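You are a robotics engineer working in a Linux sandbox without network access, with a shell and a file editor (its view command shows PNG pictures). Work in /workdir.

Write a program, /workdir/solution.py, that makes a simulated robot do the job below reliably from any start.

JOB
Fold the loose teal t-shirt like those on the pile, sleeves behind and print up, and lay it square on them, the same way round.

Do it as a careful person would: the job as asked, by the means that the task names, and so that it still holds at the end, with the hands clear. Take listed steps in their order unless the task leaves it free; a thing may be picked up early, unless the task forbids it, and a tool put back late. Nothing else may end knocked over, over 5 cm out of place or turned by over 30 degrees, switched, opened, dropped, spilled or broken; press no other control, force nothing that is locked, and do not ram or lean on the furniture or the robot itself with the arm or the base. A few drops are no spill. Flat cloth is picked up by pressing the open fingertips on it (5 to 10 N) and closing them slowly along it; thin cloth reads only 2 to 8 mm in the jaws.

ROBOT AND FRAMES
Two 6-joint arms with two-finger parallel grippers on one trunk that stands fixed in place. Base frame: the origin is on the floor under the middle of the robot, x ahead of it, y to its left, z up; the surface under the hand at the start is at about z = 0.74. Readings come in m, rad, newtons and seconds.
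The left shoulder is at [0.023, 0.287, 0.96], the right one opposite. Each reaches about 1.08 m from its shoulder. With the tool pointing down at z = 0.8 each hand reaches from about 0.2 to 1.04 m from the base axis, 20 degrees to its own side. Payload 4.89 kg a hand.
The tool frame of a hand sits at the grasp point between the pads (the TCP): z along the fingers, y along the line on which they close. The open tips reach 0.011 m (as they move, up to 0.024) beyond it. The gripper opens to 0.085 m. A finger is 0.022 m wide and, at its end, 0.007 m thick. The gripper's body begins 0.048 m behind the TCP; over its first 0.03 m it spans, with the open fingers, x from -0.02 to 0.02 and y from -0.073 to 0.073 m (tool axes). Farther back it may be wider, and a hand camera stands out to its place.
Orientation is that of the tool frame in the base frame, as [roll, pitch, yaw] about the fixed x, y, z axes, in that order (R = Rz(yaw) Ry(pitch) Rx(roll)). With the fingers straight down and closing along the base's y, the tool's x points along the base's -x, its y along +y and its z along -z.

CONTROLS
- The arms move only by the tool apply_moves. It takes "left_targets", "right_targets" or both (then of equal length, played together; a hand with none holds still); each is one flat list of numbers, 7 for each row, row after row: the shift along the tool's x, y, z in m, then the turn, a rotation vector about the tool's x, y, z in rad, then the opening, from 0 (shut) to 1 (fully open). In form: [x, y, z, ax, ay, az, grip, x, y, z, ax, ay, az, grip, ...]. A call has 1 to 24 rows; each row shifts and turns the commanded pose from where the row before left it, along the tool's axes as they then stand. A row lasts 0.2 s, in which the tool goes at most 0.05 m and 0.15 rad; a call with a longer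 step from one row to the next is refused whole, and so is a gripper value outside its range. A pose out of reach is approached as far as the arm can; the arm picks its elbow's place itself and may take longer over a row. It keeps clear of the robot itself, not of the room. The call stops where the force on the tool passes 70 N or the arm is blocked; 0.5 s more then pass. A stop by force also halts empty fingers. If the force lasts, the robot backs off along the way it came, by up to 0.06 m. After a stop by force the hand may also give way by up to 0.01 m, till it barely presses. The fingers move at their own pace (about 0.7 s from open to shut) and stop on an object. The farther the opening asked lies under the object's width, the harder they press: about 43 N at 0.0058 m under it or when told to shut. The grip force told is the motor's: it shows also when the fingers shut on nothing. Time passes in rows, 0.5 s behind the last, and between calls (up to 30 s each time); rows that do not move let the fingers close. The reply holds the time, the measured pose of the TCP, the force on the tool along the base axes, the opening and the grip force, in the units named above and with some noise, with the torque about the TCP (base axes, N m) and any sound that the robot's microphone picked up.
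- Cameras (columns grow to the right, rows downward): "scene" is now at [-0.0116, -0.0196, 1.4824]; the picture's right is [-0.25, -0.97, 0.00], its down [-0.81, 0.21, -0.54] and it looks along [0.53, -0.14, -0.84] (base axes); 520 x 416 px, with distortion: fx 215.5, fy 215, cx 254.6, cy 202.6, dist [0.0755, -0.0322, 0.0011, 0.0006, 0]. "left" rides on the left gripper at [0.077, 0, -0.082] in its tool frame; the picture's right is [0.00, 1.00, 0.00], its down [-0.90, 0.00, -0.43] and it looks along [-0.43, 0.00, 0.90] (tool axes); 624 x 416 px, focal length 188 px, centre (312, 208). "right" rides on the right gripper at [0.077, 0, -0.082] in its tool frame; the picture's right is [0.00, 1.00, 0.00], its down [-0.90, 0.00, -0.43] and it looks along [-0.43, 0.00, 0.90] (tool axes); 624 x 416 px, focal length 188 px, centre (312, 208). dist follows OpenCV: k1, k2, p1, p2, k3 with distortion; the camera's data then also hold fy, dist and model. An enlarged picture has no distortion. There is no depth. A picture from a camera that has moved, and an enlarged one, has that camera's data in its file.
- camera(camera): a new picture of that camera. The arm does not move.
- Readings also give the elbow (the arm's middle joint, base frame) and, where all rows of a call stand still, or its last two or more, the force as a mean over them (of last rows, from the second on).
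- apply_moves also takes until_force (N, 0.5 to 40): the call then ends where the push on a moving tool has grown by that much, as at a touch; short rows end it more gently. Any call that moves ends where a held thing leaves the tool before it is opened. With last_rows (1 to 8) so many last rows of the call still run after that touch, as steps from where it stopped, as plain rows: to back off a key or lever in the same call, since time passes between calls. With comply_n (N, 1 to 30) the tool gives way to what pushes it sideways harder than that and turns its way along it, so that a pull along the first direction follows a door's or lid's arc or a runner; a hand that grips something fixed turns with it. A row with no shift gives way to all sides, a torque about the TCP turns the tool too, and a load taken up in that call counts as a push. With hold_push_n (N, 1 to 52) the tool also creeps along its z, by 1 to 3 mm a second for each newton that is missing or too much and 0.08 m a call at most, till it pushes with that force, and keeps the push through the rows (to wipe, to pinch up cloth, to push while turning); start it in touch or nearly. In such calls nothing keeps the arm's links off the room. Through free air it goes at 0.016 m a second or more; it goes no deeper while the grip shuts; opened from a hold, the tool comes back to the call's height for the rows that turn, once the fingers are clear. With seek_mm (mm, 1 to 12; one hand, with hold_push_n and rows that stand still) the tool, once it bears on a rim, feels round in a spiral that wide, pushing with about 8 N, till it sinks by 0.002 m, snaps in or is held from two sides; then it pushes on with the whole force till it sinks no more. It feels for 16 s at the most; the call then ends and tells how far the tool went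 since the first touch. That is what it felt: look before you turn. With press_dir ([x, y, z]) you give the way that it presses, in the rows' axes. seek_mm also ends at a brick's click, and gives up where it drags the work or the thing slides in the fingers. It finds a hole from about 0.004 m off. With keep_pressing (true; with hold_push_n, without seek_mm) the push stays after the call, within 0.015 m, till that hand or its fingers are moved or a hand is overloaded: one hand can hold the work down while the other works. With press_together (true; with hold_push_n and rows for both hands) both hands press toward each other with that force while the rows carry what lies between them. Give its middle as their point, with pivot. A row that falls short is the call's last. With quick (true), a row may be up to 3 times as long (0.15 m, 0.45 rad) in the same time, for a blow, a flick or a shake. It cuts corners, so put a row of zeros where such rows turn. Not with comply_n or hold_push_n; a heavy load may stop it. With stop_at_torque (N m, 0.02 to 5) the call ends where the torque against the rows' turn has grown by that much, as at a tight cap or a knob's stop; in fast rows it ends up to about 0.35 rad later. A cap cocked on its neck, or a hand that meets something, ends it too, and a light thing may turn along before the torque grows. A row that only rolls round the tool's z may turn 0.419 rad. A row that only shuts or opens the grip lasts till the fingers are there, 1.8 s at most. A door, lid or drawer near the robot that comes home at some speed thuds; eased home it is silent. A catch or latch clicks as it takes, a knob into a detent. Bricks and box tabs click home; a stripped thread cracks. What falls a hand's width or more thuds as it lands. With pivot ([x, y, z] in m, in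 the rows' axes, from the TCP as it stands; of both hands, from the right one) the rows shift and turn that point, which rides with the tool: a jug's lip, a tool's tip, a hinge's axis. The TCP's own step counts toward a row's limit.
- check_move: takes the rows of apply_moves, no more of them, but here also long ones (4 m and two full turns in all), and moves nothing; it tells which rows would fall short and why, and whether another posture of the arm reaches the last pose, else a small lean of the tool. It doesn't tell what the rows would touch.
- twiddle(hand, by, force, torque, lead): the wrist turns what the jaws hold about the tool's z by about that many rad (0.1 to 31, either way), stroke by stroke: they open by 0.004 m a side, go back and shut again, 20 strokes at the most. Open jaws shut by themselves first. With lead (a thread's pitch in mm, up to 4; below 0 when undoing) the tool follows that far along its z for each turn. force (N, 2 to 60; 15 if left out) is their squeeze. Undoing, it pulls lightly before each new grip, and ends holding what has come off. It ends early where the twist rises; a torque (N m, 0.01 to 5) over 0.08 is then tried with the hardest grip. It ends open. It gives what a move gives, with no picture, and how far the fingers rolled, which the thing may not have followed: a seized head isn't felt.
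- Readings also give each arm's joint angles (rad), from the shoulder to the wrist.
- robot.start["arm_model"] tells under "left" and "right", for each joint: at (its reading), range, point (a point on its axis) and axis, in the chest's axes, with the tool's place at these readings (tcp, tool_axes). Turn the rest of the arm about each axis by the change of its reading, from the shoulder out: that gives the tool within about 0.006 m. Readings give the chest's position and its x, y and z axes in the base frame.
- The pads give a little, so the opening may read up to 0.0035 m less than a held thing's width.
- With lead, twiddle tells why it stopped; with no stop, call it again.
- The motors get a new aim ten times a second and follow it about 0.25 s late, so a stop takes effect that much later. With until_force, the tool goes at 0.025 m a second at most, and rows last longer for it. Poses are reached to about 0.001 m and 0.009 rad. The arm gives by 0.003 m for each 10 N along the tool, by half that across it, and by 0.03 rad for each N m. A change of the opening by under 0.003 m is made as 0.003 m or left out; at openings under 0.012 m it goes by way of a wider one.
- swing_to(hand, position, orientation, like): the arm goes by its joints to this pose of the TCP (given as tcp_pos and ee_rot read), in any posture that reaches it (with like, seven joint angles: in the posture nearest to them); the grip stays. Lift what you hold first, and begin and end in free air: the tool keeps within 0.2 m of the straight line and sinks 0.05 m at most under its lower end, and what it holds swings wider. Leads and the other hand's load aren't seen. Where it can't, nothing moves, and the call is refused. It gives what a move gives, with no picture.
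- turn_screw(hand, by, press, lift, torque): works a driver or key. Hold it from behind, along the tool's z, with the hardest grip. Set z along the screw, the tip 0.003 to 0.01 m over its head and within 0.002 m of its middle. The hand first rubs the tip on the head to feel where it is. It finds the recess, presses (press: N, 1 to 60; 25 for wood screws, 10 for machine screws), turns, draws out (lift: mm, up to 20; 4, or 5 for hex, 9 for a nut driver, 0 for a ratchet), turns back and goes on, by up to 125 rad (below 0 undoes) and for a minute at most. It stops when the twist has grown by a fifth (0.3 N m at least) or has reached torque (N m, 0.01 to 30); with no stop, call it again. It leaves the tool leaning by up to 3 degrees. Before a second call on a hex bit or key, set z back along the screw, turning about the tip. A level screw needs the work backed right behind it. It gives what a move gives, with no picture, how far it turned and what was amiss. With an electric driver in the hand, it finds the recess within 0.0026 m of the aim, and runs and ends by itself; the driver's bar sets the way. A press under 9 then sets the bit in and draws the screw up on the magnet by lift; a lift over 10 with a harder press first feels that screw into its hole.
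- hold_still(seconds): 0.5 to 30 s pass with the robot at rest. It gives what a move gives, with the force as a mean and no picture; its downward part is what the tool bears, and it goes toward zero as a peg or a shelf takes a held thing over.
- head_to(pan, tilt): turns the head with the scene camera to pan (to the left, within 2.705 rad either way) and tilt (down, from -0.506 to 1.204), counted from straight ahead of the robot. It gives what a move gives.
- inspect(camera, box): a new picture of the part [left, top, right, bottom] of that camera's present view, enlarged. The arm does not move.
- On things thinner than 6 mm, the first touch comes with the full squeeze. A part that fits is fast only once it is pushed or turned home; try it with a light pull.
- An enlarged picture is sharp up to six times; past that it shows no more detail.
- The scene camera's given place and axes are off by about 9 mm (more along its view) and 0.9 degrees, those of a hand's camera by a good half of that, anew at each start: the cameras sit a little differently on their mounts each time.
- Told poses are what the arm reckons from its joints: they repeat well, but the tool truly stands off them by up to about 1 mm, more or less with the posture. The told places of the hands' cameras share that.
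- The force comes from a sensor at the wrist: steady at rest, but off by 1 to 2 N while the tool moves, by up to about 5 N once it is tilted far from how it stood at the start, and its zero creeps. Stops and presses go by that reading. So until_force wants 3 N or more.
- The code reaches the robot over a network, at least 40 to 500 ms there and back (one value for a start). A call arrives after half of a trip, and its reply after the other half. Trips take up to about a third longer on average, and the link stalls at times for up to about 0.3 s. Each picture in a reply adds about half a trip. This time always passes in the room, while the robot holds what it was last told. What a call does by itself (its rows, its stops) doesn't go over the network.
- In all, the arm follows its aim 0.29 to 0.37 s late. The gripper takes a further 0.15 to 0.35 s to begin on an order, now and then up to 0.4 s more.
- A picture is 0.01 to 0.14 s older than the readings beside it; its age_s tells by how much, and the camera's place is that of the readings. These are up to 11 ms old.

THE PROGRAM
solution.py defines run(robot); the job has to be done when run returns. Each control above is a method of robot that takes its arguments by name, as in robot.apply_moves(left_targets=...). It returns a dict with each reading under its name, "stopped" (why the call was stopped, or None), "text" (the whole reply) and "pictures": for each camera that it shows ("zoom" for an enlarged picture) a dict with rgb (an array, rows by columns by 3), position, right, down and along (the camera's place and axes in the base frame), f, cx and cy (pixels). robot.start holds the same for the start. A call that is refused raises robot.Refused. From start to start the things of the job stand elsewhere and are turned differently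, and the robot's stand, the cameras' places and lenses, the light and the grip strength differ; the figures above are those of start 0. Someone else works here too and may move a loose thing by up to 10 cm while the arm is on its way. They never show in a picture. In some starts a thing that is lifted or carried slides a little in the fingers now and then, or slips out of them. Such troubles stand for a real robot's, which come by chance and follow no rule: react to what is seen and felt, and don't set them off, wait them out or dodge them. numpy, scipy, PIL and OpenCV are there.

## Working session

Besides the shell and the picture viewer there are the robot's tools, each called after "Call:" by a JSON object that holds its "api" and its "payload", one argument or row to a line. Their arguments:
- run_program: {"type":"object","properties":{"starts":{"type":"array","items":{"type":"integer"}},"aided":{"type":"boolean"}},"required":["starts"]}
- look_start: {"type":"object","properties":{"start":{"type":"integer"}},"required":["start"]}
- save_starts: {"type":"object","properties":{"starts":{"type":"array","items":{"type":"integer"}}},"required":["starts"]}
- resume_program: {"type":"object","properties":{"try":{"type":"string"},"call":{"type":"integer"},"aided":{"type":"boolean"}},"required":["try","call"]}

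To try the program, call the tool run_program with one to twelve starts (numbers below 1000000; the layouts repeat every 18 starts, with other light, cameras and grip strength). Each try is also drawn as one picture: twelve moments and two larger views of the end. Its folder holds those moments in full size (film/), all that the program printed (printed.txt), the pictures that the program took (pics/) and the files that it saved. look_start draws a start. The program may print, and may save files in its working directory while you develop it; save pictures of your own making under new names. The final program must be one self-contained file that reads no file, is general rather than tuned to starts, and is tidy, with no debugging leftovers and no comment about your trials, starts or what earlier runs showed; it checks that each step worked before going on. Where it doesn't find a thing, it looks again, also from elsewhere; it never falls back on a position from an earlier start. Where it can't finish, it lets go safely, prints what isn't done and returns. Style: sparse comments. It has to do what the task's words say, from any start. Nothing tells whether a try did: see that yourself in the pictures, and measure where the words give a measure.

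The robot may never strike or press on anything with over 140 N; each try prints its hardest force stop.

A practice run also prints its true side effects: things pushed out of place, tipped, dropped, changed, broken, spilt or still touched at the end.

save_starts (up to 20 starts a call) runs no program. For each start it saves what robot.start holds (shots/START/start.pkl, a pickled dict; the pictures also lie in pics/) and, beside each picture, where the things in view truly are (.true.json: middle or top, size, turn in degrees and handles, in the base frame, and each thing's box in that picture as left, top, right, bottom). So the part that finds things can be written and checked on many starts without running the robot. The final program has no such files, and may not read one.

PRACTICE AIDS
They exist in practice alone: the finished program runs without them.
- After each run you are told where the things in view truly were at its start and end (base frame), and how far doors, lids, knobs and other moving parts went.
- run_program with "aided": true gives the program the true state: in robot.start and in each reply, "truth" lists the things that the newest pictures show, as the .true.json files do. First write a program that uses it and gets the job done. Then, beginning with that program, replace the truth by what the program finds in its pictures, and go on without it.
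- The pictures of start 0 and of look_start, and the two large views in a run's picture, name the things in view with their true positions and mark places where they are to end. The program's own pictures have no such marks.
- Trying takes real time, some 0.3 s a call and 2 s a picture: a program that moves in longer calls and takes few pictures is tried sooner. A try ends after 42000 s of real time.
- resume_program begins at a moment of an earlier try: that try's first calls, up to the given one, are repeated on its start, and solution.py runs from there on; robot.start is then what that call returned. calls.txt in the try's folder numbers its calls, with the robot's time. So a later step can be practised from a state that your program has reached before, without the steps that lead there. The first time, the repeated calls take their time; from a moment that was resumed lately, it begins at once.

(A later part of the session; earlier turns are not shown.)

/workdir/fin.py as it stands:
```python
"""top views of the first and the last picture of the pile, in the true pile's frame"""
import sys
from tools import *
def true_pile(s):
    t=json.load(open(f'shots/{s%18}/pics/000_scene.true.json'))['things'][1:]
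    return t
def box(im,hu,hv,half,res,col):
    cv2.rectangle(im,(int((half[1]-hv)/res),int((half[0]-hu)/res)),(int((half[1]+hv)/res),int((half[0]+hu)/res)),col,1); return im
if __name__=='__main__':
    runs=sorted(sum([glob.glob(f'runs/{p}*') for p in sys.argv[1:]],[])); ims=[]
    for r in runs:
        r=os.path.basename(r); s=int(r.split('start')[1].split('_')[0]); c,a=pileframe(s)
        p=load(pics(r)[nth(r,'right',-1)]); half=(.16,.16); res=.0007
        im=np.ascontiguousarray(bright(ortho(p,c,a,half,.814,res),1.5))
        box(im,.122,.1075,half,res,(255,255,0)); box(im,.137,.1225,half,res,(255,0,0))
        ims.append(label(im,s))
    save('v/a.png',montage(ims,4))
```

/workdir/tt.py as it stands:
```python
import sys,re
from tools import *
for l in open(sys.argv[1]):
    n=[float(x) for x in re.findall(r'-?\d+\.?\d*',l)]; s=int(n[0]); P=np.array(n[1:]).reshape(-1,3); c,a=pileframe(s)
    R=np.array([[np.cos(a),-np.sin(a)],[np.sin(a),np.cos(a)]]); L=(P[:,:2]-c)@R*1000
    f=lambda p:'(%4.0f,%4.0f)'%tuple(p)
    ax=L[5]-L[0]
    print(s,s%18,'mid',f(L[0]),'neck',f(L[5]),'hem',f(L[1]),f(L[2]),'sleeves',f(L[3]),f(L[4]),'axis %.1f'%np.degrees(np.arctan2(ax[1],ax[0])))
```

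View /workdir/v/a.png

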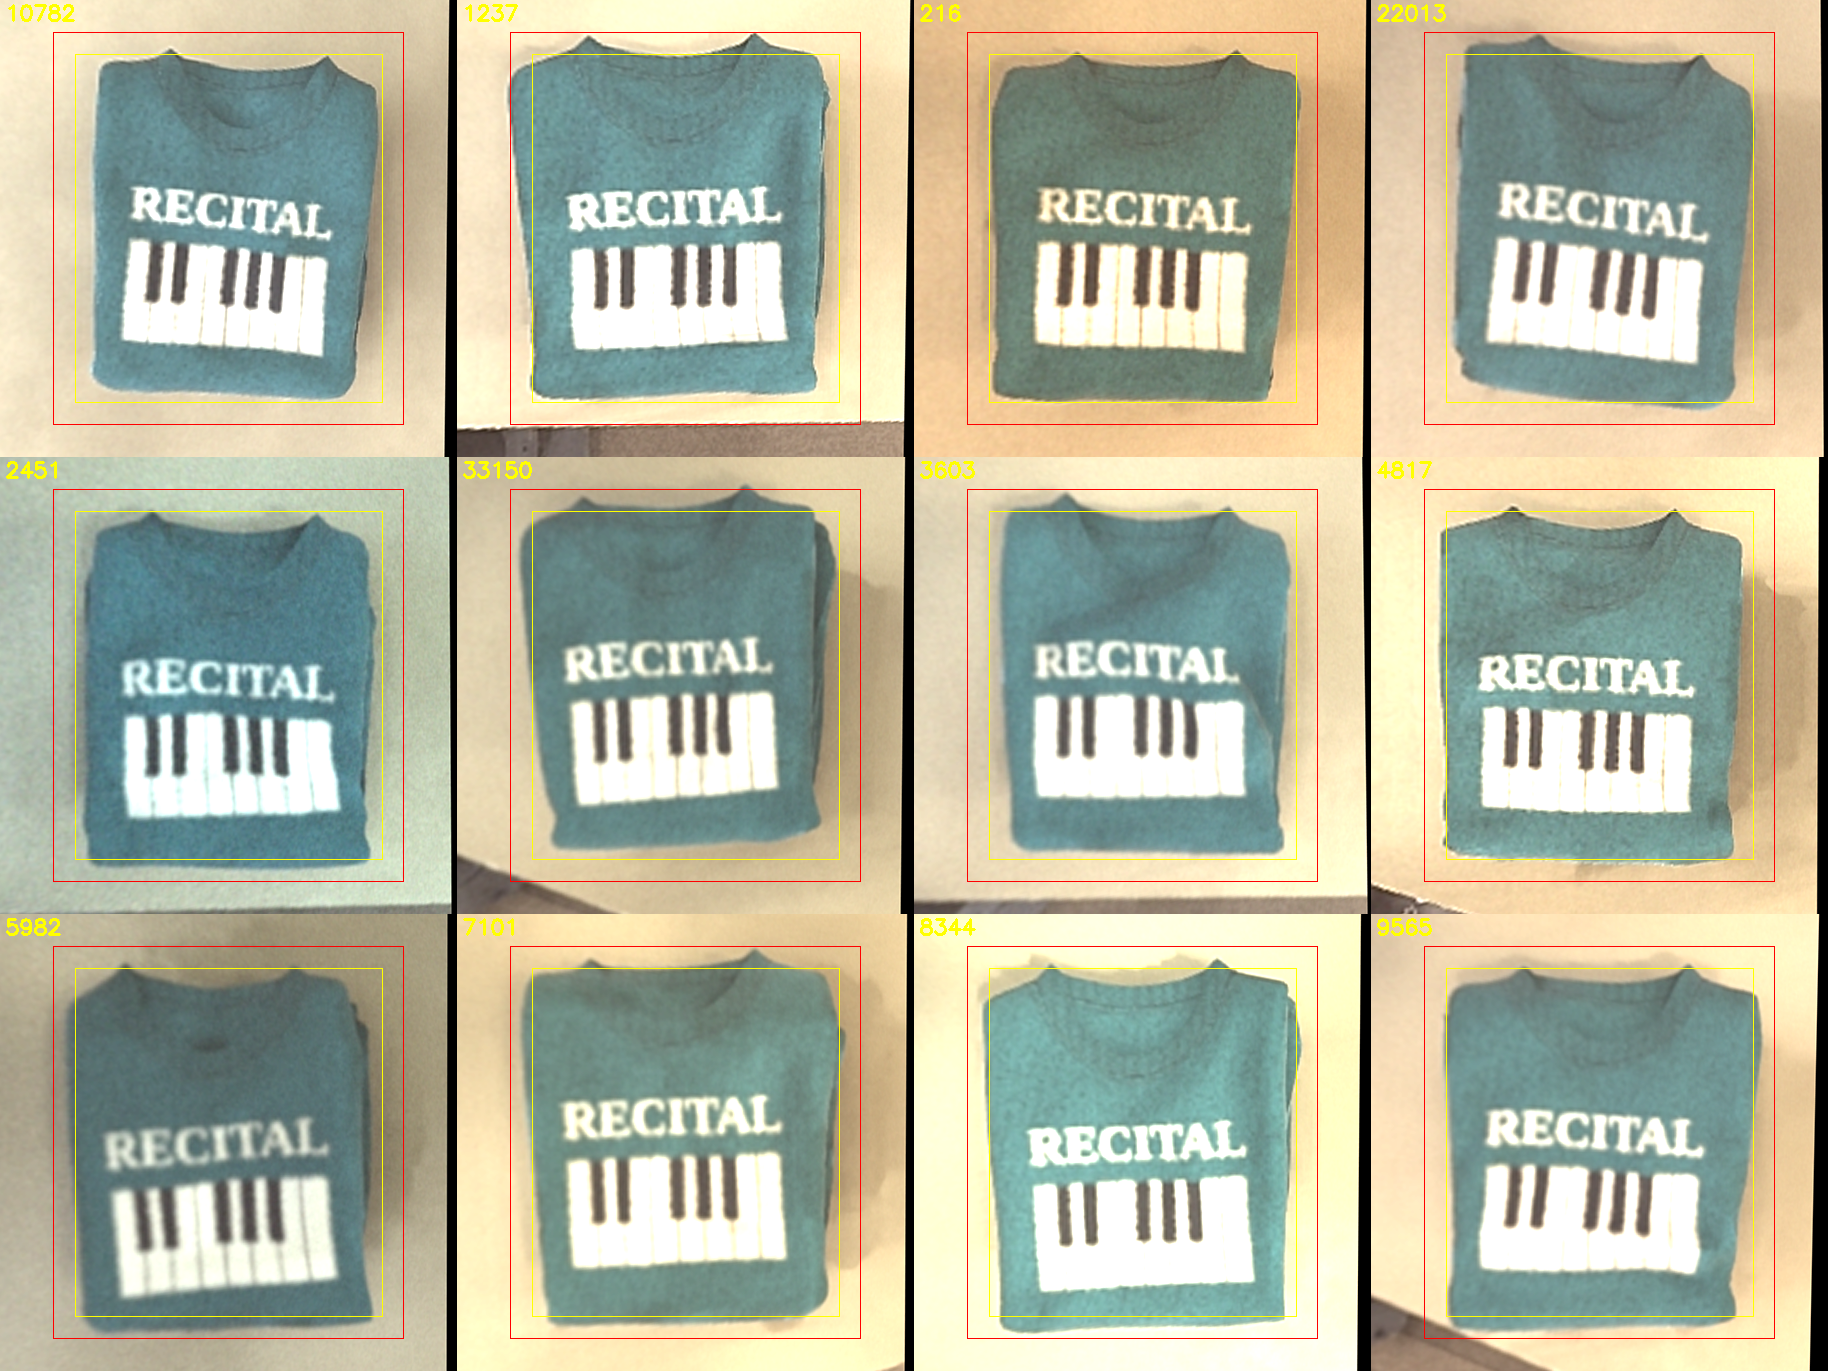

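```bash
cd /workdir && cat > v/t031.txt <<'E'
216 [0.588, -0.554, 0.814] [[0.702, -0.526, 0.809], [0.698, -0.621, 0.807], [0.648, -0.527, 0.818], [0.621, -0.598, 0.813]] [0.711, -0.577, 0.803]
1237 [0.469, -0.502, 0.814] [[0.588, -0.454, 0.811], [0.586, -0.557, 0.808], [0.507, -0.447, 0.821], [0.516, -0.543, 0.818]] [0.591, -0.502, 0.805]
2451 [0.376, -0.464, 0.815] [[0.494, -0.443, 0.809], [0.484, -0.507, 0.811], [0.403, -0.415, 0.815], [0.398, -0.517, 0.815]] [0.502, -0.468, 0.804]
3603 [0.381, -0.462, 0.815] [[0.498, -0.419, 0.807], [0.489, -0.507, 0.807], [0.424, -0.42, 0.815], [0.416, -0.523, 0.814]] [0.506, -0.463, 0.803]
4817 [0.412, -0.295, 0.814] [[0.516, -0.227, 0.807], [0.527, -0.306, 0.806], [0.428, -0.238, 0.816], [0.463, -0.334, 0.822]] [0.529, -0.261, 0.804]
5982 [0.472, -0.446, 0.816] [[0.594, -0.478, 0.811], [0.551, -0.54, 0.811], [0.522, -0.405, 0.816], [0.485, -0.507, 0.824]] [0.58, -0.5, 0.808]
7101 [0.482, -0.413, 0.814] [[0.6, -0.407, 0.81], [0.559, -0.505, 0.808], [0.549, -0.402, 0.822], [0.514, -0.476, 0.812]] [0.604, -0.443, 0.8]
8344 [0.402, -0.472, 0.814] [[0.517, -0.421, 0.81], [0.531, -0.52, 0.81], [0.438, -0.414, 0.817], [0.442, -0.521, 0.814]] [0.524, -0.458, 0.808]
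9565 [0.482, -0.507, 0.814] [[0.553, -0.433, 0.821], [0.614, -0.525, 0.807], [0.516, -0.45, 0.819], [0.541, -0.535, 0.817]] [0.599, -0.463, 0.804]
10782 [0.593, -0.552, 0.815] [[0.717, -0.528, 0.809], [0.704, -0.623, 0.809], [0.636, -0.505, 0.818], [0.629, -0.608, 0.814]] [0.715, -0.578, 0.805]
22013 [0.53, -0.357, 0.815] [[0.653, -0.297, 0.804], [0.64, -0.386, 0.81], [0.553, -0.303, 0.816], [0.567, -0.409, 0.817]] [0.655, -0.356, 0.803]
33150 [0.508, -0.442, 0.814] [[0.601, -0.367, 0.813], [0.645, -0.462, 0.808], [0.52, -0.372, 0.816], [0.562, -0.475, 0.815]] [0.621, -0.389, 0.807]
E
python3 tt.py v/t031.txt; sed -n 355,565p solution.py
```

```text
216 0 mid (  -7,  -1) neck ( 118, -11) hem ( 103,  39) ( 109, -56) sleeves (  50,  32) (  30, -41) axis -4.6
1237 13 mid (  -2,   4) neck ( 120,   6) hem ( 116,  54) ( 116, -49) sleeves (  35,  60) (  46, -36) axis 1.0
2451 3 mid ( -13,  -5) neck ( 113,  -7) hem ( 105,  18) (  96, -46) sleeves (  13,  44) (  10, -58) axis -0.8
3603 3 mid (  -8,  -3) neck ( 117,  -2) hem ( 108,  42) ( 101, -46) sleeves (  34,  40) (  28, -64) axis 0.5
4817 11 mid ( -11,   1) neck ( 111,  -0) hem ( 108,  36) (  96, -43) sleeves (  21,  51) (  26, -51) axis -0.8
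5982 6 mid ( -13,   2) neck ( 108,   9) hem ( 109,  35) ( 103, -40) sleeves (  10,  62) (  29, -44) axis 3.4
7101 9 mid (  -5,   2) neck ( 121,  11) hem ( 106,  44) (  97, -62) sleeves (  56,  33) (  45, -48) axis 4.2
8344 10 mid ( -12,   3) neck ( 111,   8) hem ( 106,  46) ( 114, -54) sleeves (  28,  58) (  25, -49) axis 2.5
9565 7 mid ( -12,   1) neck ( 113,  -5) hem (  83,  41) ( 103, -68) sleeves (  42,  40) (  32, -48) axis -2.4
10782 0 mid (  -2,   2) neck ( 122, -11) hem ( 119,  39) ( 116, -57) sleeves (  36,  53) (  39, -50) axis -6.0
22013 17 mid (  -6,  -3) neck ( 118, -15) hem ( 122,  43) ( 100, -44) sleeves (  22,  48) (  25, -59) axis -5.5
33150 12 mid (  -1,   3) neck ( 123,  12) hem ( 113,  39) ( 120, -65) sleeves (  35,  64) (  37, -48) axis 4.1
        i, j = np.unravel_index(score.argmax(), score.shape)
        if score[i, j] > contrast:
            best, contrast = area.moved(us[i] - cells[0], vs[j] - cells[0], angle), score[i, j]
    return best


def silhouette(views, frame):
    """The points (u, v) of the patch of teal that lies around the frame's origin."""
    grid = np.stack(np.meshgrid(*[np.arange(-0.33, 0.331, 0.002)] * 2, indexing="ij"), -1)
    teal = teal_map(views, frame(grid[..., 0], grid[..., 1])) > 0.2
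    _, labels = cv2.connectedComponents(cv2.morphologyEx(teal.astype(np.uint8), cv2.MORPH_OPEN, np.ones((3, 3))))
    return grid[np.isin(labels, labels[(np.abs(grid) < 0.06).all(-1)]) & (labels > 0)]


def border(shape, whole=True):
    """Points along the shape's edges, with their outward normals; unless whole, none at the collar's end."""
    points, normals = [], []
    for polygon in shape:
        for a, b in zip(polygon, np.roll(polygon, -1, 0)):
            du, dv = unit(b - a)
            if whole or dv < 0.7:
                for along in np.arange(0.008, np.linalg.norm(b - a) - 0.007, 0.008):
                    points.append(a + along * np.array([du, dv]))
                    normals.append((dv, -du))
    return np.array(points), np.array(normals)


def edges(view, frame, points, normals, span):
    """How far along each normal the teal ends (NaN if not within the span), and how many of them are in view."""
    offsets = np.arange(-span - 0.008, span + 0.0085, 0.001)
    line = points[:, None] + offsets[:, None] * normals[:, None]
    colours = view.sample(frame(line[..., 0], line[..., 1]))
    teal = tealness(colours)
    found, in_view = np.full(len(points), np.nan), np.flatnonzero(np.isfinite(teal).all(1))
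    for i in in_view:
        drop = np.correlate(teal[i], np.r_[np.ones(8), 0, -np.ones(8)] / 8, "valid")
        k = drop.argmax()
        inner, outer = colours[i, k:k + 3].mean(0), colours[i, k + 14:k + 17].mean(0)
        if tealness(inner) - tealness(outer) > 0.2 and 0 < k < len(drop) - 1 and outer.sum() > 0.7 * inner.sum():
            share = colours[i, k:k + 17] @ [-outer[1], outer[0]] / (inner @ [-outer[1], outer[0]])
            found[i] = offsets[k] + 0.001 * (np.clip(share, -0.2, 1.2).sum() - 0.5)
    return found, len(in_view)


def fit(views, outline, frame, spans=(0.02, 0.01), calibrate=False):
    """Moves the frame till the outline lies on the edges seen; gives it and the share of edges that agree.

    With `calibrate` the cameras' mounting errors are fitted as well."""
    points, normals = outline
    mounts = views[0].mounts
    names = sorted({view.name for view in views}) if calibrate else []
    for span in spans:
        seen, in_view = [], 0
        for view in views:
            offsets, count = edges(view, frame, points, normals, span)
            ok, in_view = np.isfinite(offsets), in_view + count
            rays = view.rays(frame(*(points[ok] + offsets[ok, None] * normals[ok]).T))
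            seen.append((view, rays, points[ok], normals[ok]))

        def misses(x):
            mounts.update(zip(names, x[3:].reshape(-1, 6)))
            guess = frame.moved(*x[:3])
            off = [((guess.local(v.on_plane(r, frame.origin[2])) - p) * n).sum(1) for v, r, p, n in seen]
            return np.concatenate(off + [x[:3] * 0.01, x[3:] * np.tile([0.15] * 3 + [0.1] * 3, len(names))])

        x = np.concatenate([np.zeros(3)] + [mounts[name] for name in names])
        x = least_squares(misses, x, loss="soft_l1", f_scale=0.001, x_scale=0.01).x
        agree = (np.abs(misses(x)[:-len(x)]) < 0.8 * span).sum()
        frame = frame.moved(*x[:3])
    return frame, agree / max(in_view, 12)


Sighting = namedtuple("Sighting", "frame outline height cloth")
Grab = namedtuple("Grab", "start end rot opening sweep rise", defaults=[0.0])
Station = namedtuple("Station", "u edge mirror opening end_height sweep")


def side_grabs(seen, side):
    """Where the hands take the sleeve and the hem's corner on one side, or else what sticks out there."""
    far, near = list(SIDE)[::side]
    stations = {near: Station(-0.21, 0.1815, CREASE - 0.0095, 0.037, 0.01, 0.04),
                far: Station(0.118, 0.2756, CREASE + 0.0145, 0.033, 0.013 - 0.002 * side, 0.05)}
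    frame, (us, vs) = seen.frame, (seen.cloth * (1, side)).T
    out = {hand: (s.u, min(s.edge, vs[abs(us - s.u) < 0.004].max(initial=0))) for hand, s in stations.items()}
    out = {hand: (u, edge) for hand, (u, edge) in out.items() if edge > CREASE + 0.035}
    if not out:
        u = us[vs.argmax()]
        out = {far if u > -0.05 else near: (u, vs.max())}
    grabs = {}
    for hand, (u, edge) in out.items():
        s = stations[hand]
        v = max(edge - 0.03, s.mirror + 0.012)
        grabs[hand] = Grab(frame(u, side * v, 0.0003), frame(u, side * (2 * s.mirror - v), s.end_height),
                           frame.tool(), s.opening, s.sweep)
    return grabs


def blend(keys, share):
    """Leans along a path, from those at evenly spaced points of it."""
    place = share * (len(keys) - 1)
    return sum(key * max(0, 1 - abs(place - k)) for k, key in enumerate(keys))


class Job:
    def __init__(self, robot):
        self.robot, self.arms = robot, Arms(robot)
        self.mounts = {name: np.zeros(6) for name in ("scene", *SIDE)}
        self.table = Frame((0.6, 0, 0.74), 0)  # later the place where the shirt lay flat
        self.pile = self.doubted = None
        self.way = []  # of the hands since they took hold of the cloth

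    def look(self, *cameras):
        return [View(self.robot.camera(camera=name)["pictures"][name], name, self.mounts) for name in cameras]

    def hover(self, place, spread=0.11, height=0.27, yaw=-np.pi / 2):
        frame = Frame(place, self.table.angle).at_level(self.table.origin[2])
        self.arms.move({hand: in_reach(hand, Pose(frame(0, side * spread, height), frame.tool(side * yaw), OPEN))
                        for hand, side in SIDE.items()}, exact=False)

    def look_down(self, *where):
        self.hover(*where)
        return self.look(*SIDE)

    def find(self, name, shape, level, avoid=None):
        """Roughly where on the table a thing is."""
        for y in (None, 0.0, -0.3, 0.3):
            if y is not None:
                self.robot.head_to(pan=2 * y, tilt=1.0)
                self.hover((0.5, y, 0), spread=0.25, height=0.32)
            for cameras in (["scene"], SIDE):
                frame = search(self.look(*cameras), shape, Frame((0.6, 0, level), 0), (0.4, 0.85), avoid=avoid)
                if frame:
                    return frame
        raise GiveUp(f"{name} isn't to be seen")

    def locate(self, name, shapes, frame, height=0.003):
        """Looks from above for the loose shirt, which should have one of these shapes and lie near the frame."""
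        for _ in range(4):
            views, fits = self.look_down(frame.origin), []
            for shape in shapes:
                rough = search(views, shape, frame.moved(0, 0, up=height), turn=0.9)
                if rough:
                    outline = border(shape, whole=False)
                    fits.append((*fit(views, outline, rough), outline))
            found, share, outline = max(fits, key=lambda f: f[1], default=(None, 0, None))
            if share < 0.5:
                found = self.find(name, shapes[-1], frame.origin[2] + height, (self.pile, PILE))
                frame = Frame(found(0, 0, -height), frame.angle)
                continue
            before, frame = frame, found.moved(0, 0, up=-height)
            if np.linalg.norm(frame.origin - before.origin) < 0.05:
                return Sighting(frame, outline, height, silhouette(views, found))
        raise GiveUp(f"{name} doesn't lie as it should")

    def unmoved(self, seen):
        """A last look from close by; its doubt lapses if the cloth is then found in the same place again."""
        frame = seen.frame.moved(0, 0, up=seen.height)
        found, share = fit(self.look(*SIDE), seen.outline, frame, spans=(0.014,))
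        confirmed = self.doubted and self.doubted.distance(frame) < 0.008
        self.doubted = None if confirmed or share > 0.4 and found.distance(frame) < 0.015 else frame
        return not self.doubted

    def survey(self):
        """Finds the pile and the flat shirt, feels for the table and calibrates the hands' cameras on the shirt."""
        for _ in range(3):
            level = self.table.origin[2]
            self.table = self.find("the loose shirt", SHIRT, level)
            self.pile = self.find("the pile", PILE, level + 0.06, (self.table, SHIRT))
            if abs(self.table.angle) > 1:
                raise GiveUp("the shirt's collar doesn't point away from the robot")
            self.hover(self.table(-0.13, 0), 0.15, 0.3, 0)
            felt = self.arms.touch("left", Pose(self.table(-0.13, 0.07, 0.025), self.table.tool(), 0.035), 0.046)
            level = felt - 0.0022 if felt else level
            views = (self.look_down(self.table(-0.13, 0), 0.15, 0.3, 0)
                     + self.look_down(self.table.origin, 0.2, 0.18, np.pi / 2))
            self.hover(self.table.origin, 0.15, 0.22, 0)
            views += self.look_down(self.table.origin)
            rough = search(views[-2:], SHIRT, self.table.at_level(level + 0.003), turn=0.3)
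            if rough:
                frame, share = fit(views, border(SHIRT), rough, (0.025, 0.012, 0.005), calibrate=True)
                if share > 0.7:
                    self.table = frame.at_level(level)
                    return
            self.mounts.update({hand: np.zeros(6) for hand in SIDE})
        raise GiveUp("the shirt doesn't lie flat")

    def release(self, hands):
        poses = opened({hand: self.arms.aim[hand] for hand in hands}, 0.035)
        self.arms.move(*[poses] * 3, shifted(poses, 0.02 * Z), shifted(poses, 0.1 * Z), exact=False)
        self.way = []

    def put_back(self):
        """Lays what the hands hold back where it came from and lifts them clear."""
        if self.way:
            self.arms.move(*self.way[:0:-1], shifted(self.way[0], 0.005 * Z), exact=False)
        self.release(self.way[0] if self.way else SIDE)

    def pinch(self, seen, closing, force, least):
        """Presses the open fingers on the cloth and closes them along the poses; lets go if they get too little."""
        descent = [shifted(closing[0], height * Z) for height in (0.12, 0.08, 0.045, 0.02, 0.008, 0.003, 0)]
        self.arms.move(*descent[:2])
        if self.unmoved(seen):
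            deeper = self.arms.press(descent[2:], force)
            self.arms.move(*[shifted(poses, deeper) for poses in closing[1:] + closing[-1:]])
            if all(self.arms.width(hand) > least for hand in closing[0]):
                self.way = [{hand: self.arms.aim[hand] for hand in closing[0]}]
                return True
        self.release(closing[0])
        return False

    def carry(self, steps, watched):
```

View /workdir/runs/031_start3603/film.png

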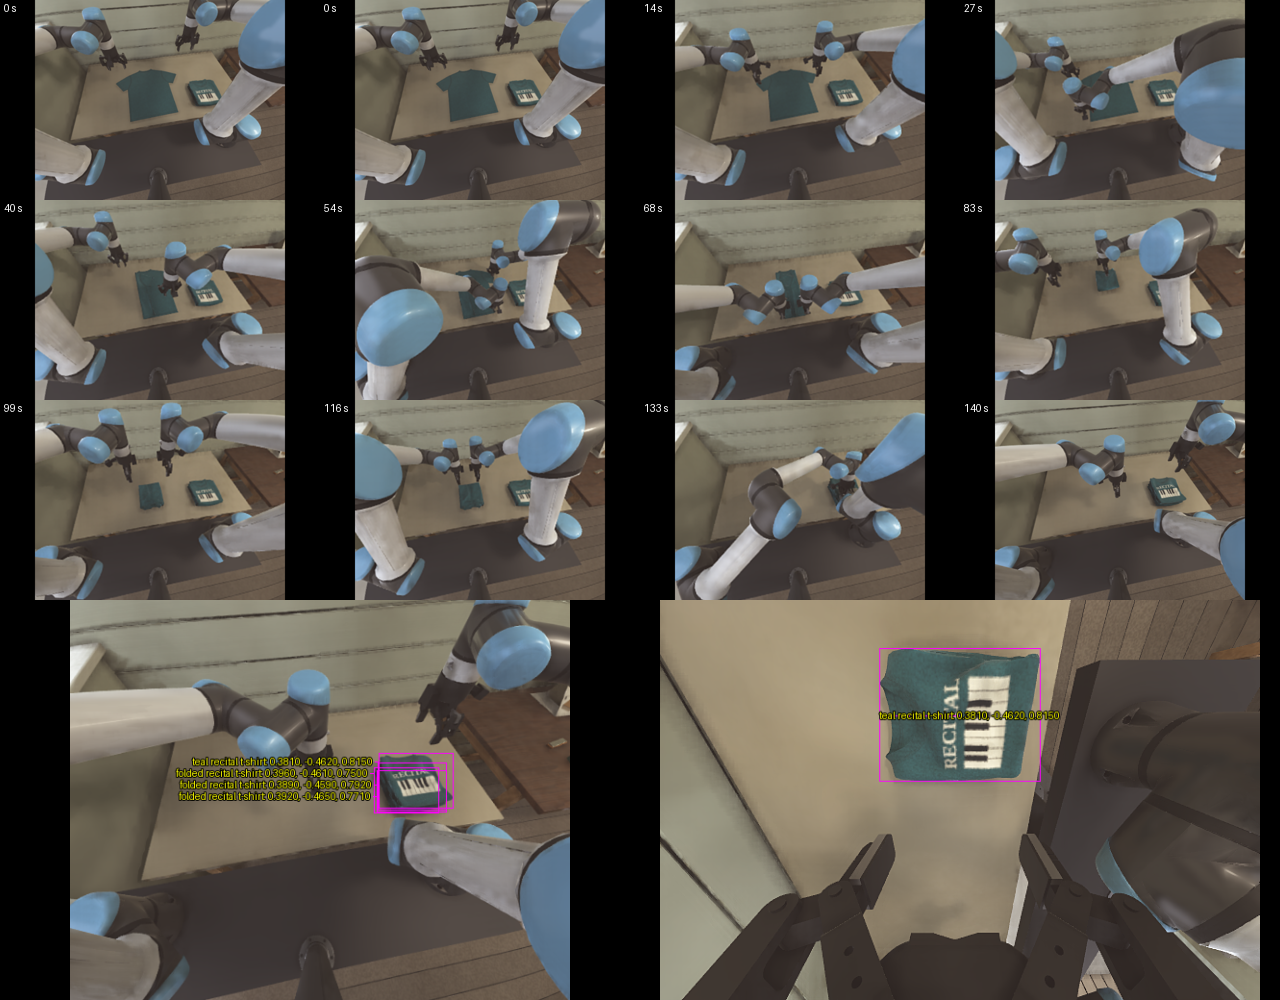

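```bash
cd /workdir && md5sum solution.py && ls runs | tail -15 && python3 -c "
for n in (41005,52004,61006,70007,80018,90014,100005,110014,120011,130001,140002,150008): print(n, n%18)"; cat runs/031_start3603/calls.txt | cut -c1-170 | tail -45
```

```text
5825159a6f97926f45d1da9baa9477a9  solution.py
030_start195
030_start196
030_start197
031_start10782
031_start1237
031_start216
031_start22013
031_start2451
031_start33150
031_start3603
031_start4817
031_start5982
031_start7101
031_start8344
031_start9565
41005 1
52004 2
61006 4
70007 5
80018 8
90014 14
100005 15
110014 16
120011 5
130001 5
140002 16
150008 14
43 64.7 s camera
44 67.6 s apply_moves
45 67.7 s camera
46 67.8 s camera
47 69.6 s apply_moves
48 72.2 s apply_moves
49 76.1 s apply_moves
50 79.2 s apply_moves
51 80.7 s apply_moves
52 80.8 s camera
53 80.9 s camera
54 83.1 s apply_moves
55 83.1 s camera
56 83.2 s camera
57 85.2 s apply_moves
58 86.5 s apply_moves
59 92.0 s apply_moves
60 93.2 s apply_moves
61 96.4 s apply_moves
62 99.3 s apply_moves
63 99.3 s camera
64 99.4 s camera
65 101.8 s apply_moves
66 101.9 s camera
67 104.2 s apply_moves
68 109.2 s apply_moves
69 110.1 s apply_moves
70 111.8 s apply_moves
71 111.8 s camera
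72 114.9 s apply_moves
73 116.4 s apply_moves
74 116.5 s camera
75 116.5 s camera
76 118.3 s apply_moves
77 120.8 s apply_moves
78 124.0 s apply_moves
79 128.5 s apply_moves
80 128.6 s camera
81 128.7 s camera
82 132.8 s apply_moves
83 134.1 s apply_moves
84 135.3 s apply_moves
85 138.1 s apply_moves
86 139.8 s apply_moves
87 139.9 s camera
```

Call:
{"api": "run_program", "payload": {
  "starts": [41005,52004,61006,70007,80018,90014,100005,110014,120009,130002,140007,150011]
}}

```text
start 41005: the program ran to its end; ended at 162 s after 86 calls; force stops 0; side effects: none; picture: runs/032_start41005/film.png
truly, at the start (base frame, m): teal recital t-shirt middle [0.57, 0.039, 0.742], its own corners (two of the hem, then the upper outer ends) [[0.292, -0.113, 0.742], [0.332, 0.249, 0.743], [0.727, 0.298, 0.743], [0.665, -0.248, 0.743]], the middle of its top edge [0.792, 0.014, 0.742], 100% lying open; folded recital t-shirt middle [0.504, -0.472, 0.792], turned -107.0 degrees; folded recital t-shirt middle [0.504, -0.484, 0.771], turned -105.0 degrees; folded recital t-shirt middle [0.511, -0.478, 0.75], turned -108.0 degrees
truly, at the end (base frame, m): teal recital t-shirt middle [0.497, -0.47, 0.815], its own corners (two of the hem, then the upper outer ends) [[0.63, -0.464, 0.815], [0.603, -0.552, 0.812], [0.551, -0.432, 0.817], [0.522, -0.532, 0.812]], the middle of its top edge [0.612, -0.502, 0.813], 26% lying open; folded recital t-shirt middle [0.504, -0.472, 0.792], turned -107.0 degrees; folded recital t-shirt middle [0.504, -0.484, 0.771], turned -105.0 degrees; folded recital t-shirt middle [0.511, -0.478, 0.75], turned -108.0 degrees

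start 52004: the program ran to its end; ended at 148 s after 86 calls; force stops 0; side effects: none; picture: runs/032_start52004/film.png
truly, at the start (base frame, m): teal recital t-shirt middle [0.591, 0.088, 0.742], its own corners (two of the hem, then the upper outer ends) [[0.351, -0.119, 0.742], [0.314, 0.244, 0.743], [0.69, 0.374, 0.743], [0.744, -0.173, 0.743]], the middle of its top edge [0.814, 0.11, 0.742], 100% lying open; folded recital t-shirt middle [0.487, -0.368, 0.792], turned -115.0 degrees; folded recital t-shirt middle [0.486, -0.375, 0.771], turned -114.0 degrees; folded recital t-shirt middle [0.494, -0.369, 0.75], turned -116.0 degrees
truly, at the end (base frame, m): teal recital t-shirt middle [0.483, -0.363, 0.813], its own corners (two of the hem, then the upper outer ends) [[0.625, -0.356, 0.807], [0.572, -0.474, 0.809], [0.533, -0.331, 0.815], [0.503, -0.425, 0.812]], the middle of its top edge [0.592, -0.411, 0.807], 28% lying open; folded recital t-shirt middle [0.487, -0.368, 0.792], turned -115.0 degrees; folded recital t-shirt middle [0.486, -0.374, 0.771], turned -114.0 degrees; folded recital t-shirt middle [0.494, -0.369, 0.75], turned -116.0 degrees

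start 61006: the program ran to its end; ended at 168 s after 87 calls; force stops 0; side effects: none; picture: runs/032_start61006/film.png
truly, at the start (base frame, m): teal recital t-shirt middle [0.599, 0.026, 0.742], its own corners (two of the hem, then the upper outer ends) [[0.34, -0.157, 0.742], [0.339, 0.208, 0.743], [0.725, 0.301, 0.743], [0.726, -0.248, 0.743]], the middle of its top edge [0.823, 0.026, 0.742], 100% lying open; folded recital t-shirt middle [0.519, -0.468, 0.792], turned -93.0 degrees; folded recital t-shirt middle [0.521, -0.476, 0.771], turned -92.0 degrees; folded recital t-shirt middle [0.527, -0.472, 0.75], turned -94.0 degrees
truly, at the end (base frame, m): teal recital t-shirt middle [0.512, -0.468, 0.815], its own corners (two of the hem, then the upper outer ends) [[0.636, -0.439, 0.81], [0.625, -0.505, 0.81], [0.544, -0.414, 0.815], [0.548, -0.52, 0.814]], the middle of its top edge [0.634, -0.477, 0.808], 27% lying open; folded recital t-shirt middle [0.519, -0.468, 0.792], turned -93.0 degrees; folded recital t-shirt middle [0.521, -0.476, 0.771], turned -92.0 degrees; folded recital t-shirt middle [0.527, -0.472, 0.75], turned -94.0 degrees

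start 70007: the program ran to its end; ended at 171 s after 86 calls; force stops 0; side effects: none; picture: runs/032_start70007/film.png
truly, at the start (base frame, m): teal recital t-shirt middle [0.606, -0.091, 0.742], its own corners (two of the hem, then the upper outer ends) [[0.369, -0.302, 0.742], [0.327, 0.06, 0.743], [0.7, 0.196, 0.743], [0.764, -0.349, 0.743]], the middle of its top edge [0.828, -0.065, 0.742], 100% lying open; folded recital t-shirt middle [0.464, -0.593, 0.792], turned -80.0 degrees; folded recital t-shirt middle [0.471, -0.593, 0.771], turned -79.0 degrees; folded recital t-shirt middle [0.475, -0.586, 0.75], turned -82.0 degrees
truly, at the end (base frame, m): teal recital t-shirt middle [0.454, -0.59, 0.814], its own corners (two of the hem, then the upper outer ends) [[0.545, -0.533, 0.814], [0.576, -0.61, 0.807], [0.508, -0.535, 0.822], [0.51, -0.618, 0.814]], the middle of its top edge [0.579, -0.56, 0.802], 28% lying open; folded recital t-shirt middle [0.464, -0.593, 0.792], turned -80.0 degrees; folded recital t-shirt middle [0.471, -0.593, 0.771], turned -79.0 degrees; folded recital t-shirt middle [0.475, -0.586, 0.75], turned -82.0 degrees

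start 80018: the program ran to its end; ended at 152 s after 86 calls; force stops 0; side effects: none; picture: runs/032_start80018/film.png
truly, at the start (base frame, m): teal recital t-shirt middle [0.584, 0.118, 0.742], its own corners (two of the hem, then the upper outer ends) [[0.389, -0.133, 0.742], [0.282, 0.215, 0.743], [0.624, 0.417, 0.743], [0.786, -0.107, 0.743]], the middle of its top edge [0.798, 0.184, 0.742], 100% lying open; folded recital t-shirt middle [0.488, -0.333, 0.792], turned -92.0 degrees; folded recital t-shirt middle [0.49, -0.341, 0.771], turned -91.0 degrees; folded recital t-shirt middle [0.496, -0.337, 0.75], turned -94.0 degrees
truly, at the end (base frame, m): teal recital t-shirt middle [0.483, -0.333, 0.815], its own corners (two of the hem, then the upper outer ends) [[0.607, -0.285, 0.805], [0.595, -0.376, 0.807], [0.516, -0.283, 0.817], [0.507, -0.397, 0.812]], the middle of its top edge [0.606, -0.353, 0.803], 26% lying open; folded recital t-shirt middle [0.488, -0.333, 0.792], turned -92.0 degrees; folded recital t-shirt middle [0.49, -0.341, 0.771], turned -91.0 degrees; folded recital t-shirt middle [0.496, -0.337, 0.75], turned -94.0 degrees

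start 90014: the program ran to its end; ended at 153 s after 89 calls; force stops 0; side effects: none; picture: runs/032_start90014/film.png
truly, at the start (base frame, m): teal recital t-shirt middle [0.508, 0.022, 0.742], its own corners (two of the hem, then the upper outer ends) [[0.244, -0.154, 0.742], [0.253, 0.21, 0.743], [0.642, 0.293, 0.743], [0.628, -0.256, 0.743]], the middle of its top edge [0.732, 0.016, 0.742], 100% lying open; folded recital t-shirt middle [0.467, -0.484, 0.792], turned -118.0 degrees; folded recital t-shirt middle [0.465, -0.487, 0.771], turned -117.0 degrees; folded recital t-shirt middle [0.473, -0.485, 0.75], turned -120.0 degrees
truly, at the end (base frame, m): teal recital t-shirt middle [0.461, -0.479, 0.813], its own corners (two of the hem, then the upper outer ends) [[0.579, -0.493, 0.808], [0.531, -0.584, 0.807], [0.53, -0.466, 0.822], [0.476, -0.541, 0.818]], the middle of its top edge [0.574, -0.533, 0.803], 28% lying open; folded recital t-shirt middle [0.467, -0.484, 0.792], turned -119.0 degrees; folded recital t-shirt middle [0.465, -0.487, 0.771], turned -117.0 degrees; folded recital t-shirt middle [0.473, -0.485, 0.75], turned -120.0 degrees

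start 100005: the program ran to its end; ended at 161 s after 87 calls; force stops 0; side effects: none; picture: runs/032_start100005/film.png
truly, at the start (base frame, m): teal recital t-shirt middle [0.642, -0.079, 0.742], its own corners (two of the hem, then the upper outer ends) [[0.402, -0.287, 0.742], [0.365, 0.076, 0.743], [0.74, 0.207, 0.743], [0.796, -0.339, 0.743]], the middle of its top edge [0.865, -0.056, 0.742], 100% lying open; folded recital t-shirt middle [0.524, -0.447, 0.792], turned -97.0 degrees; folded recital t-shirt middle [0.526, -0.458, 0.771], turned -96.0 degrees; folded recital t-shirt middle [0.532, -0.455, 0.75], turned -98.0 degrees
truly, at the end (base frame, m): teal recital t-shirt middle [0.524, -0.449, 0.814], its own corners (two of the hem, then the upper outer ends) [[0.654, -0.407, 0.805], [0.631, -0.52, 0.807], [0.576, -0.415, 0.816], [0.556, -0.502, 0.813]], the middle of its top edge [0.642, -0.482, 0.804], 27% lying open; folded recital t-shirt middle [0.524, -0.447, 0.792], turned -97.0 degrees; folded recital t-shirt middle [0.526, -0.458, 0.771], turned -96.0 degrees; folded recital t-shirt middle [0.532, -0.455, 0.75], turned -98.0 degrees

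start 110014: the program ran to its end; ended at 155 s after 89 calls; force stops 0; side effects: none; picture: runs/032_start110014/film.png
truly, at the start (base frame, m): teal recital t-shirt middle [0.624, -0.004, 0.742], its own corners (two of the hem, then the upper outer ends) [[0.379, -0.206, 0.742], [0.351, 0.158, 0.743], [0.729, 0.279, 0.743], [0.772, -0.268, 0.743]], the middle of its top edge [0.847, 0.013, 0.742], 100% lying open; folded recital t-shirt middle [0.455, -0.432, 0.792], turned -109.0 degrees; folded recital t-shirt middle [0.454, -0.443, 0.771], turned -108.0 degrees; folded recital t-shirt middle [0.462, -0.437, 0.75], turned -111.0 degrees
truly, at the end (base frame, m): teal recital t-shirt middle [0.456, -0.427, 0.815], its own corners (two of the hem, then the upper outer ends) [[0.587, -0.403, 0.809], [0.541, -0.521, 0.807], [0.511, -0.398, 0.823], [0.475, -0.495, 0.816]], the middle of its top edge [0.573, -0.456, 0.802], 27% lying open; folded recital t-shirt middle [0.455, -0.432, 0.792], turned -109.0 degrees; folded recital t-shirt middle [0.454, -0.443, 0.771], turned -108.0 degrees; folded recital t-shirt middle [0.462, -0.437, 0.75], turned -111.0 degrees

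start 120009: the program ran to its end; ended at 151 s after 86 calls; force stops 0; side effects: none; picture: runs/032_start120009/film.png
truly, at the start (base frame, m): teal recital t-shirt middle [0.518, -0.027, 0.742], its own corners (two of the hem, then the upper outer ends) [[0.266, -0.219, 0.742], [0.252, 0.146, 0.743], [0.634, 0.252, 0.743], [0.655, -0.296, 0.743]], the middle of its top edge [0.742, -0.018, 0.742], 100% lying open; folded recital t-shirt middle [0.389, -0.459, 0.792], turned -91.0 degrees; folded recital t-shirt middle [0.392, -0.465, 0.771], turned -90.0 degrees; folded recital t-shirt middle [0.396, -0.461, 0.75], turned -92.0 degrees
truly, at the end (base frame, m): teal recital t-shirt middle [0.385, -0.455, 0.815], its own corners (two of the hem, then the upper outer ends) [[0.501, -0.402, 0.813], [0.498, -0.48, 0.808], [0.441, -0.404, 0.822], [0.417, -0.503, 0.811]], the middle of its top edge [0.508, -0.451, 0.805], 27% lying open; folded recital t-shirt middle [0.389, -0.459, 0.792], turned -91.0 degrees; folded recital t-shirt middle [0.392, -0.465, 0.771], turned -90.0 degrees; folded recital t-shirt middle [0.396, -0.461, 0.75], turned -92.0 degrees

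start 130002: the program ran to its end; ended at 155 s after 89 calls; force stops 0; side effects: none; picture: runs/032_start130002/film.png
truly, at the start (base frame, m): teal recital t-shirt middle [0.549, 0.077, 0.742], its own corners (two of the hem, then the upper outer ends) [[0.283, -0.097, 0.742], [0.296, 0.268, 0.743], [0.685, 0.347, 0.743], [0.667, -0.202, 0.743]], the middle of its top edge [0.773, 0.069, 0.742], 100% lying open; folded recital t-shirt middle [0.482, -0.454, 0.792], turned -120.0 degrees; folded recital t-shirt middle [0.48, -0.457, 0.771], turned -119.0 degrees; folded recital t-shirt middle [0.488, -0.455, 0.75], turned -122.0 degrees
truly, at the end (base frame, m): teal recital t-shirt middle [0.478, -0.461, 0.814], its own corners (two of the hem, then the upper outer ends) [[0.596, -0.488, 0.811], [0.548, -0.56, 0.81], [0.544, -0.448, 0.819], [0.482, -0.53, 0.811]], the middle of its top edge [0.582, -0.526, 0.805], 27% lying open; folded recital t-shirt middle [0.482, -0.454, 0.792], turned -120.0 degrees; folded recital t-shirt middle [0.48, -0.457, 0.771], turned -119.0 degrees; folded recital t-shirt middle [0.488, -0.455, 0.75], turned -122.0 degrees

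start 140007: the program ran to its end; ended at 155 s after 87 calls; force stops 0; side effects: none; picture: runs/032_start140007/film.png
truly, at the start (base frame, m): teal recital t-shirt middle [0.518, -0.026, 0.742], its own corners (two of the hem, then the upper outer ends) [[0.266, -0.219, 0.742], [0.251, 0.146, 0.743], [0.634, 0.253, 0.743], [0.655, -0.296, 0.743]], the middle of its top edge [0.742, -0.018, 0.742], 100% lying open; folded recital t-shirt middle [0.389, -0.459, 0.792], turned -91.0 degrees; folded recital t-shirt middle [0.392, -0.465, 0.771], turned -90.0 degrees; folded recital t-shirt middle [0.397, -0.461, 0.75], turned -92.0 degrees
truly, at the end (base frame, m): teal recital t-shirt middle [0.379, -0.458, 0.813], its own corners (two of the hem, then the upper outer ends) [[0.499, -0.421, 0.809], [0.504, -0.515, 0.815], [0.415, -0.402, 0.815], [0.413, -0.513, 0.812]], the middle of its top edge [0.503, -0.452, 0.81], 27% lying open; folded recital t-shirt middle [0.389, -0.459, 0.792], turned -91.0 degrees; folded recital t-shirt middle [0.392, -0.465, 0.771], turned -90.0 degrees; folded recital t-shirt middle [0.397, -0.461, 0.75], turned -92.0 degrees

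start 150011: the program ran to its end; ended at 154 s after 87 calls; force stops 0; side effects: none; picture: runs/032_start150011/film.png
truly, at the start (base frame, m): teal recital t-shirt middle [0.554, 0.126, 0.742], its own corners (two of the hem, then the upper outer ends) [[0.33, -0.1, 0.742], [0.266, 0.26, 0.742], [0.631, 0.418, 0.743], [0.727, -0.122, 0.743]], the middle of its top edge [0.774, 0.165, 0.742], 100% lying open; folded recital t-shirt middle [0.536, -0.353, 0.792], turned -84.0 degrees; folded recital t-shirt middle [0.543, -0.354, 0.771], turned -83.0 degrees; folded recital t-shirt middle [0.548, -0.349, 0.75], turned -85.0 degrees
truly, at the end (base frame, m): teal recital t-shirt middle [0.528, -0.351, 0.814], its own corners (two of the hem, then the upper outer ends) [[0.648, -0.284, 0.808], [0.654, -0.389, 0.807], [0.565, -0.297, 0.816], [0.571, -0.403, 0.812]], the middle of its top edge [0.646, -0.344, 0.809], 26% lying open; folded recital t-shirt middle [0.536, -0.353, 0.792], turned -84.0 degrees; folded recital t-shirt middle [0.543, -0.354, 0.771], turned -83.0 degrees; folded recital t-shirt middle [0.548, -0.349, 0.75], turned -85.0 degrees
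```

```bash
cd /workdir && md5sum solution.py && for d in runs/032_*; do echo "$d: [$(cat $d/printed.txt | head -5)]"; done; python3 fin.py 032; cat > v/t032.txt <<'E'
41005 [0.497, -0.47, 0.815] [[0.63, -0.464, 0.815], [0.603, -0.552, 0.812], [0.551, -0.432, 0.817], [0.522, -0.532, 0.812]] [0.612, -0.502, 0.813]
52004 [0.483, -0.363, 0.813] [[0.625, -0.356, 0.807], [0.572, -0.474, 0.809], [0.533, -0.331, 0.815], [0.503, -0.425, 0.812]] [0.592, -0.411, 0.807]
61006 [0.512, -0.468, 0.815] [[0.636, -0.439, 0.81], [0.625, -0.505, 0.81], [0.544, -0.414, 0.815], [0.548, -0.52, 0.814]] [0.634, -0.477, 0.808]
70007 [0.454, -0.59, 0.814] [[0.545, -0.533, 0.814], [0.576, -0.61, 0.807], [0.508, -0.535, 0.822], [0.51, -0.618, 0.814]] [0.579, -0.56, 0.802]
80018 [0.483, -0.333, 0.815] [[0.607, -0.285, 0.805], [0.595, -0.376, 0.807], [0.516, -0.283, 0.817], [0.507, -0.397, 0.812]] [0.606, -0.353, 0.803]
90014 [0.461, -0.479, 0.813] [[0.579, -0.493, 0.808], [0.531, -0.584, 0.807], [0.53, -0.466, 0.822], [0.476, -0.541, 0.818]] [0.574, -0.533, 0.803]
100005 [0.524, -0.449, 0.814] [[0.654, -0.407, 0.805], [0.631, -0.52, 0.807], [0.576, -0.415, 0.816], [0.556, -0.502, 0.813]] [0.642, -0.482, 0.804]
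110014 [0.456, -0.427, 0.815] [[0.587, -0.403, 0.809], [0.541, -0.521, 0.807], [0.511, -0.398, 0.823], [0.475, -0.495, 0.816]] [0.573, -0.456, 0.802]
120009 [0.385, -0.455, 0.815] [[0.501, -0.402, 0.813], [0.498, -0.48, 0.808], [0.441, -0.404, 0.822], [0.417, -0.503, 0.811]] [0.508, -0.451, 0.805]
130002 [0.478, -0.461, 0.814] [[0.596, -0.488, 0.811], [0.548, -0.56, 0.81], [0.544, -0.448, 0.819], [0.482, -0.53, 0.811]] [0.582, -0.526, 0.805]
140007 [0.379, -0.458, 0.813] [[0.499, -0.421, 0.809], [0.504, -0.515, 0.815], [0.415, -0.402, 0.815], [0.413, -0.513, 0.812]] [0.503, -0.452, 0.81]
150011 [0.528, -0.351, 0.814] [[0.648, -0.284, 0.808], [0.654, -0.389, 0.807], [0.565, -0.297, 0.816], [0.571, -0.403, 0.812]] [0.646, -0.344, 0.809]
E
python3 tt.py v/t032.txt; grep -il "left the tool\|slip" runs/03[12]_*/calls.txt
```

```text
5825159a6f97926f45d1da9baa9477a9  solution.py
runs/032_start100005: []
runs/032_start110014: []
runs/032_start120009: []
runs/032_start130002: []
runs/032_start140007: []
runs/032_start150011: []
runs/032_start41005: []
runs/032_start52004: []
runs/032_start61006: []
runs/032_start70007: []
runs/032_start80018: []
runs/032_start90014: []
41005 1 mid (  -7,  -0) neck ( 112,   3) hem ( 118,  44) ( 118, -48) sleeves (  33,  52) (  35, -52) axis 1.5
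52004 2 mid (  -6,   3) neck ( 113,   5) hem ( 120,  69) ( 122, -60) sleeves (  26,  53) (  39, -45) axis 1.2
61006 4 mid (  -7,  -0) neck ( 115,  -3) hem ( 115,  35) ( 108, -31) sleeves (  22,  55) (  32, -50) axis -1.2
70007 5 mid (  -9,   5) neck ( 119,  13) hem (  90,  45) ( 107, -36) sleeves (  53,  49) (  41, -33) axis 3.5
80018 8 mid (  -5,  -0) neck ( 119, -16) hem ( 117,  52) ( 108, -39) sleeves (  26,  51) (  21, -63) axis -7.2
90014 14 mid (  -8,   2) neck ( 117,   7) hem ( 103,  45) ( 103, -58) sleeves (  47,  45) (  35, -46) axis 2.5
100005 15 mid (   0,  -2) neck ( 121, -20) hem ( 124,  56) ( 115, -59) sleeves (  48,  38) (  38, -51) axis -8.6
110014 16 mid (  -1,   5) neck ( 119,  16) hem ( 115,  70) ( 110, -56) sleeves (  42,  50) (  39, -53) axis 5.1
120009 3 mid (  -4,   4) neck ( 119,  10) hem ( 111,  59) ( 109, -19) sleeves (  51,  56) (  29, -44) axis 2.9
130002 6 mid (   0,  -8) neck ( 123, -12) hem ( 116,  28) ( 110, -59) sleeves (  51,  36) (  38, -66) axis -2.0
140007 3 mid ( -10,   1) neck ( 114,   9) hem ( 109,  40) ( 116, -54) sleeves (  25,  57) (  25, -54) axis 3.8
150011 17 mid (  -8,   3) neck ( 110,  -3) hem ( 119,  57) ( 114, -48) sleeves (  35,  53) (  30, -53) axis -2.6
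```

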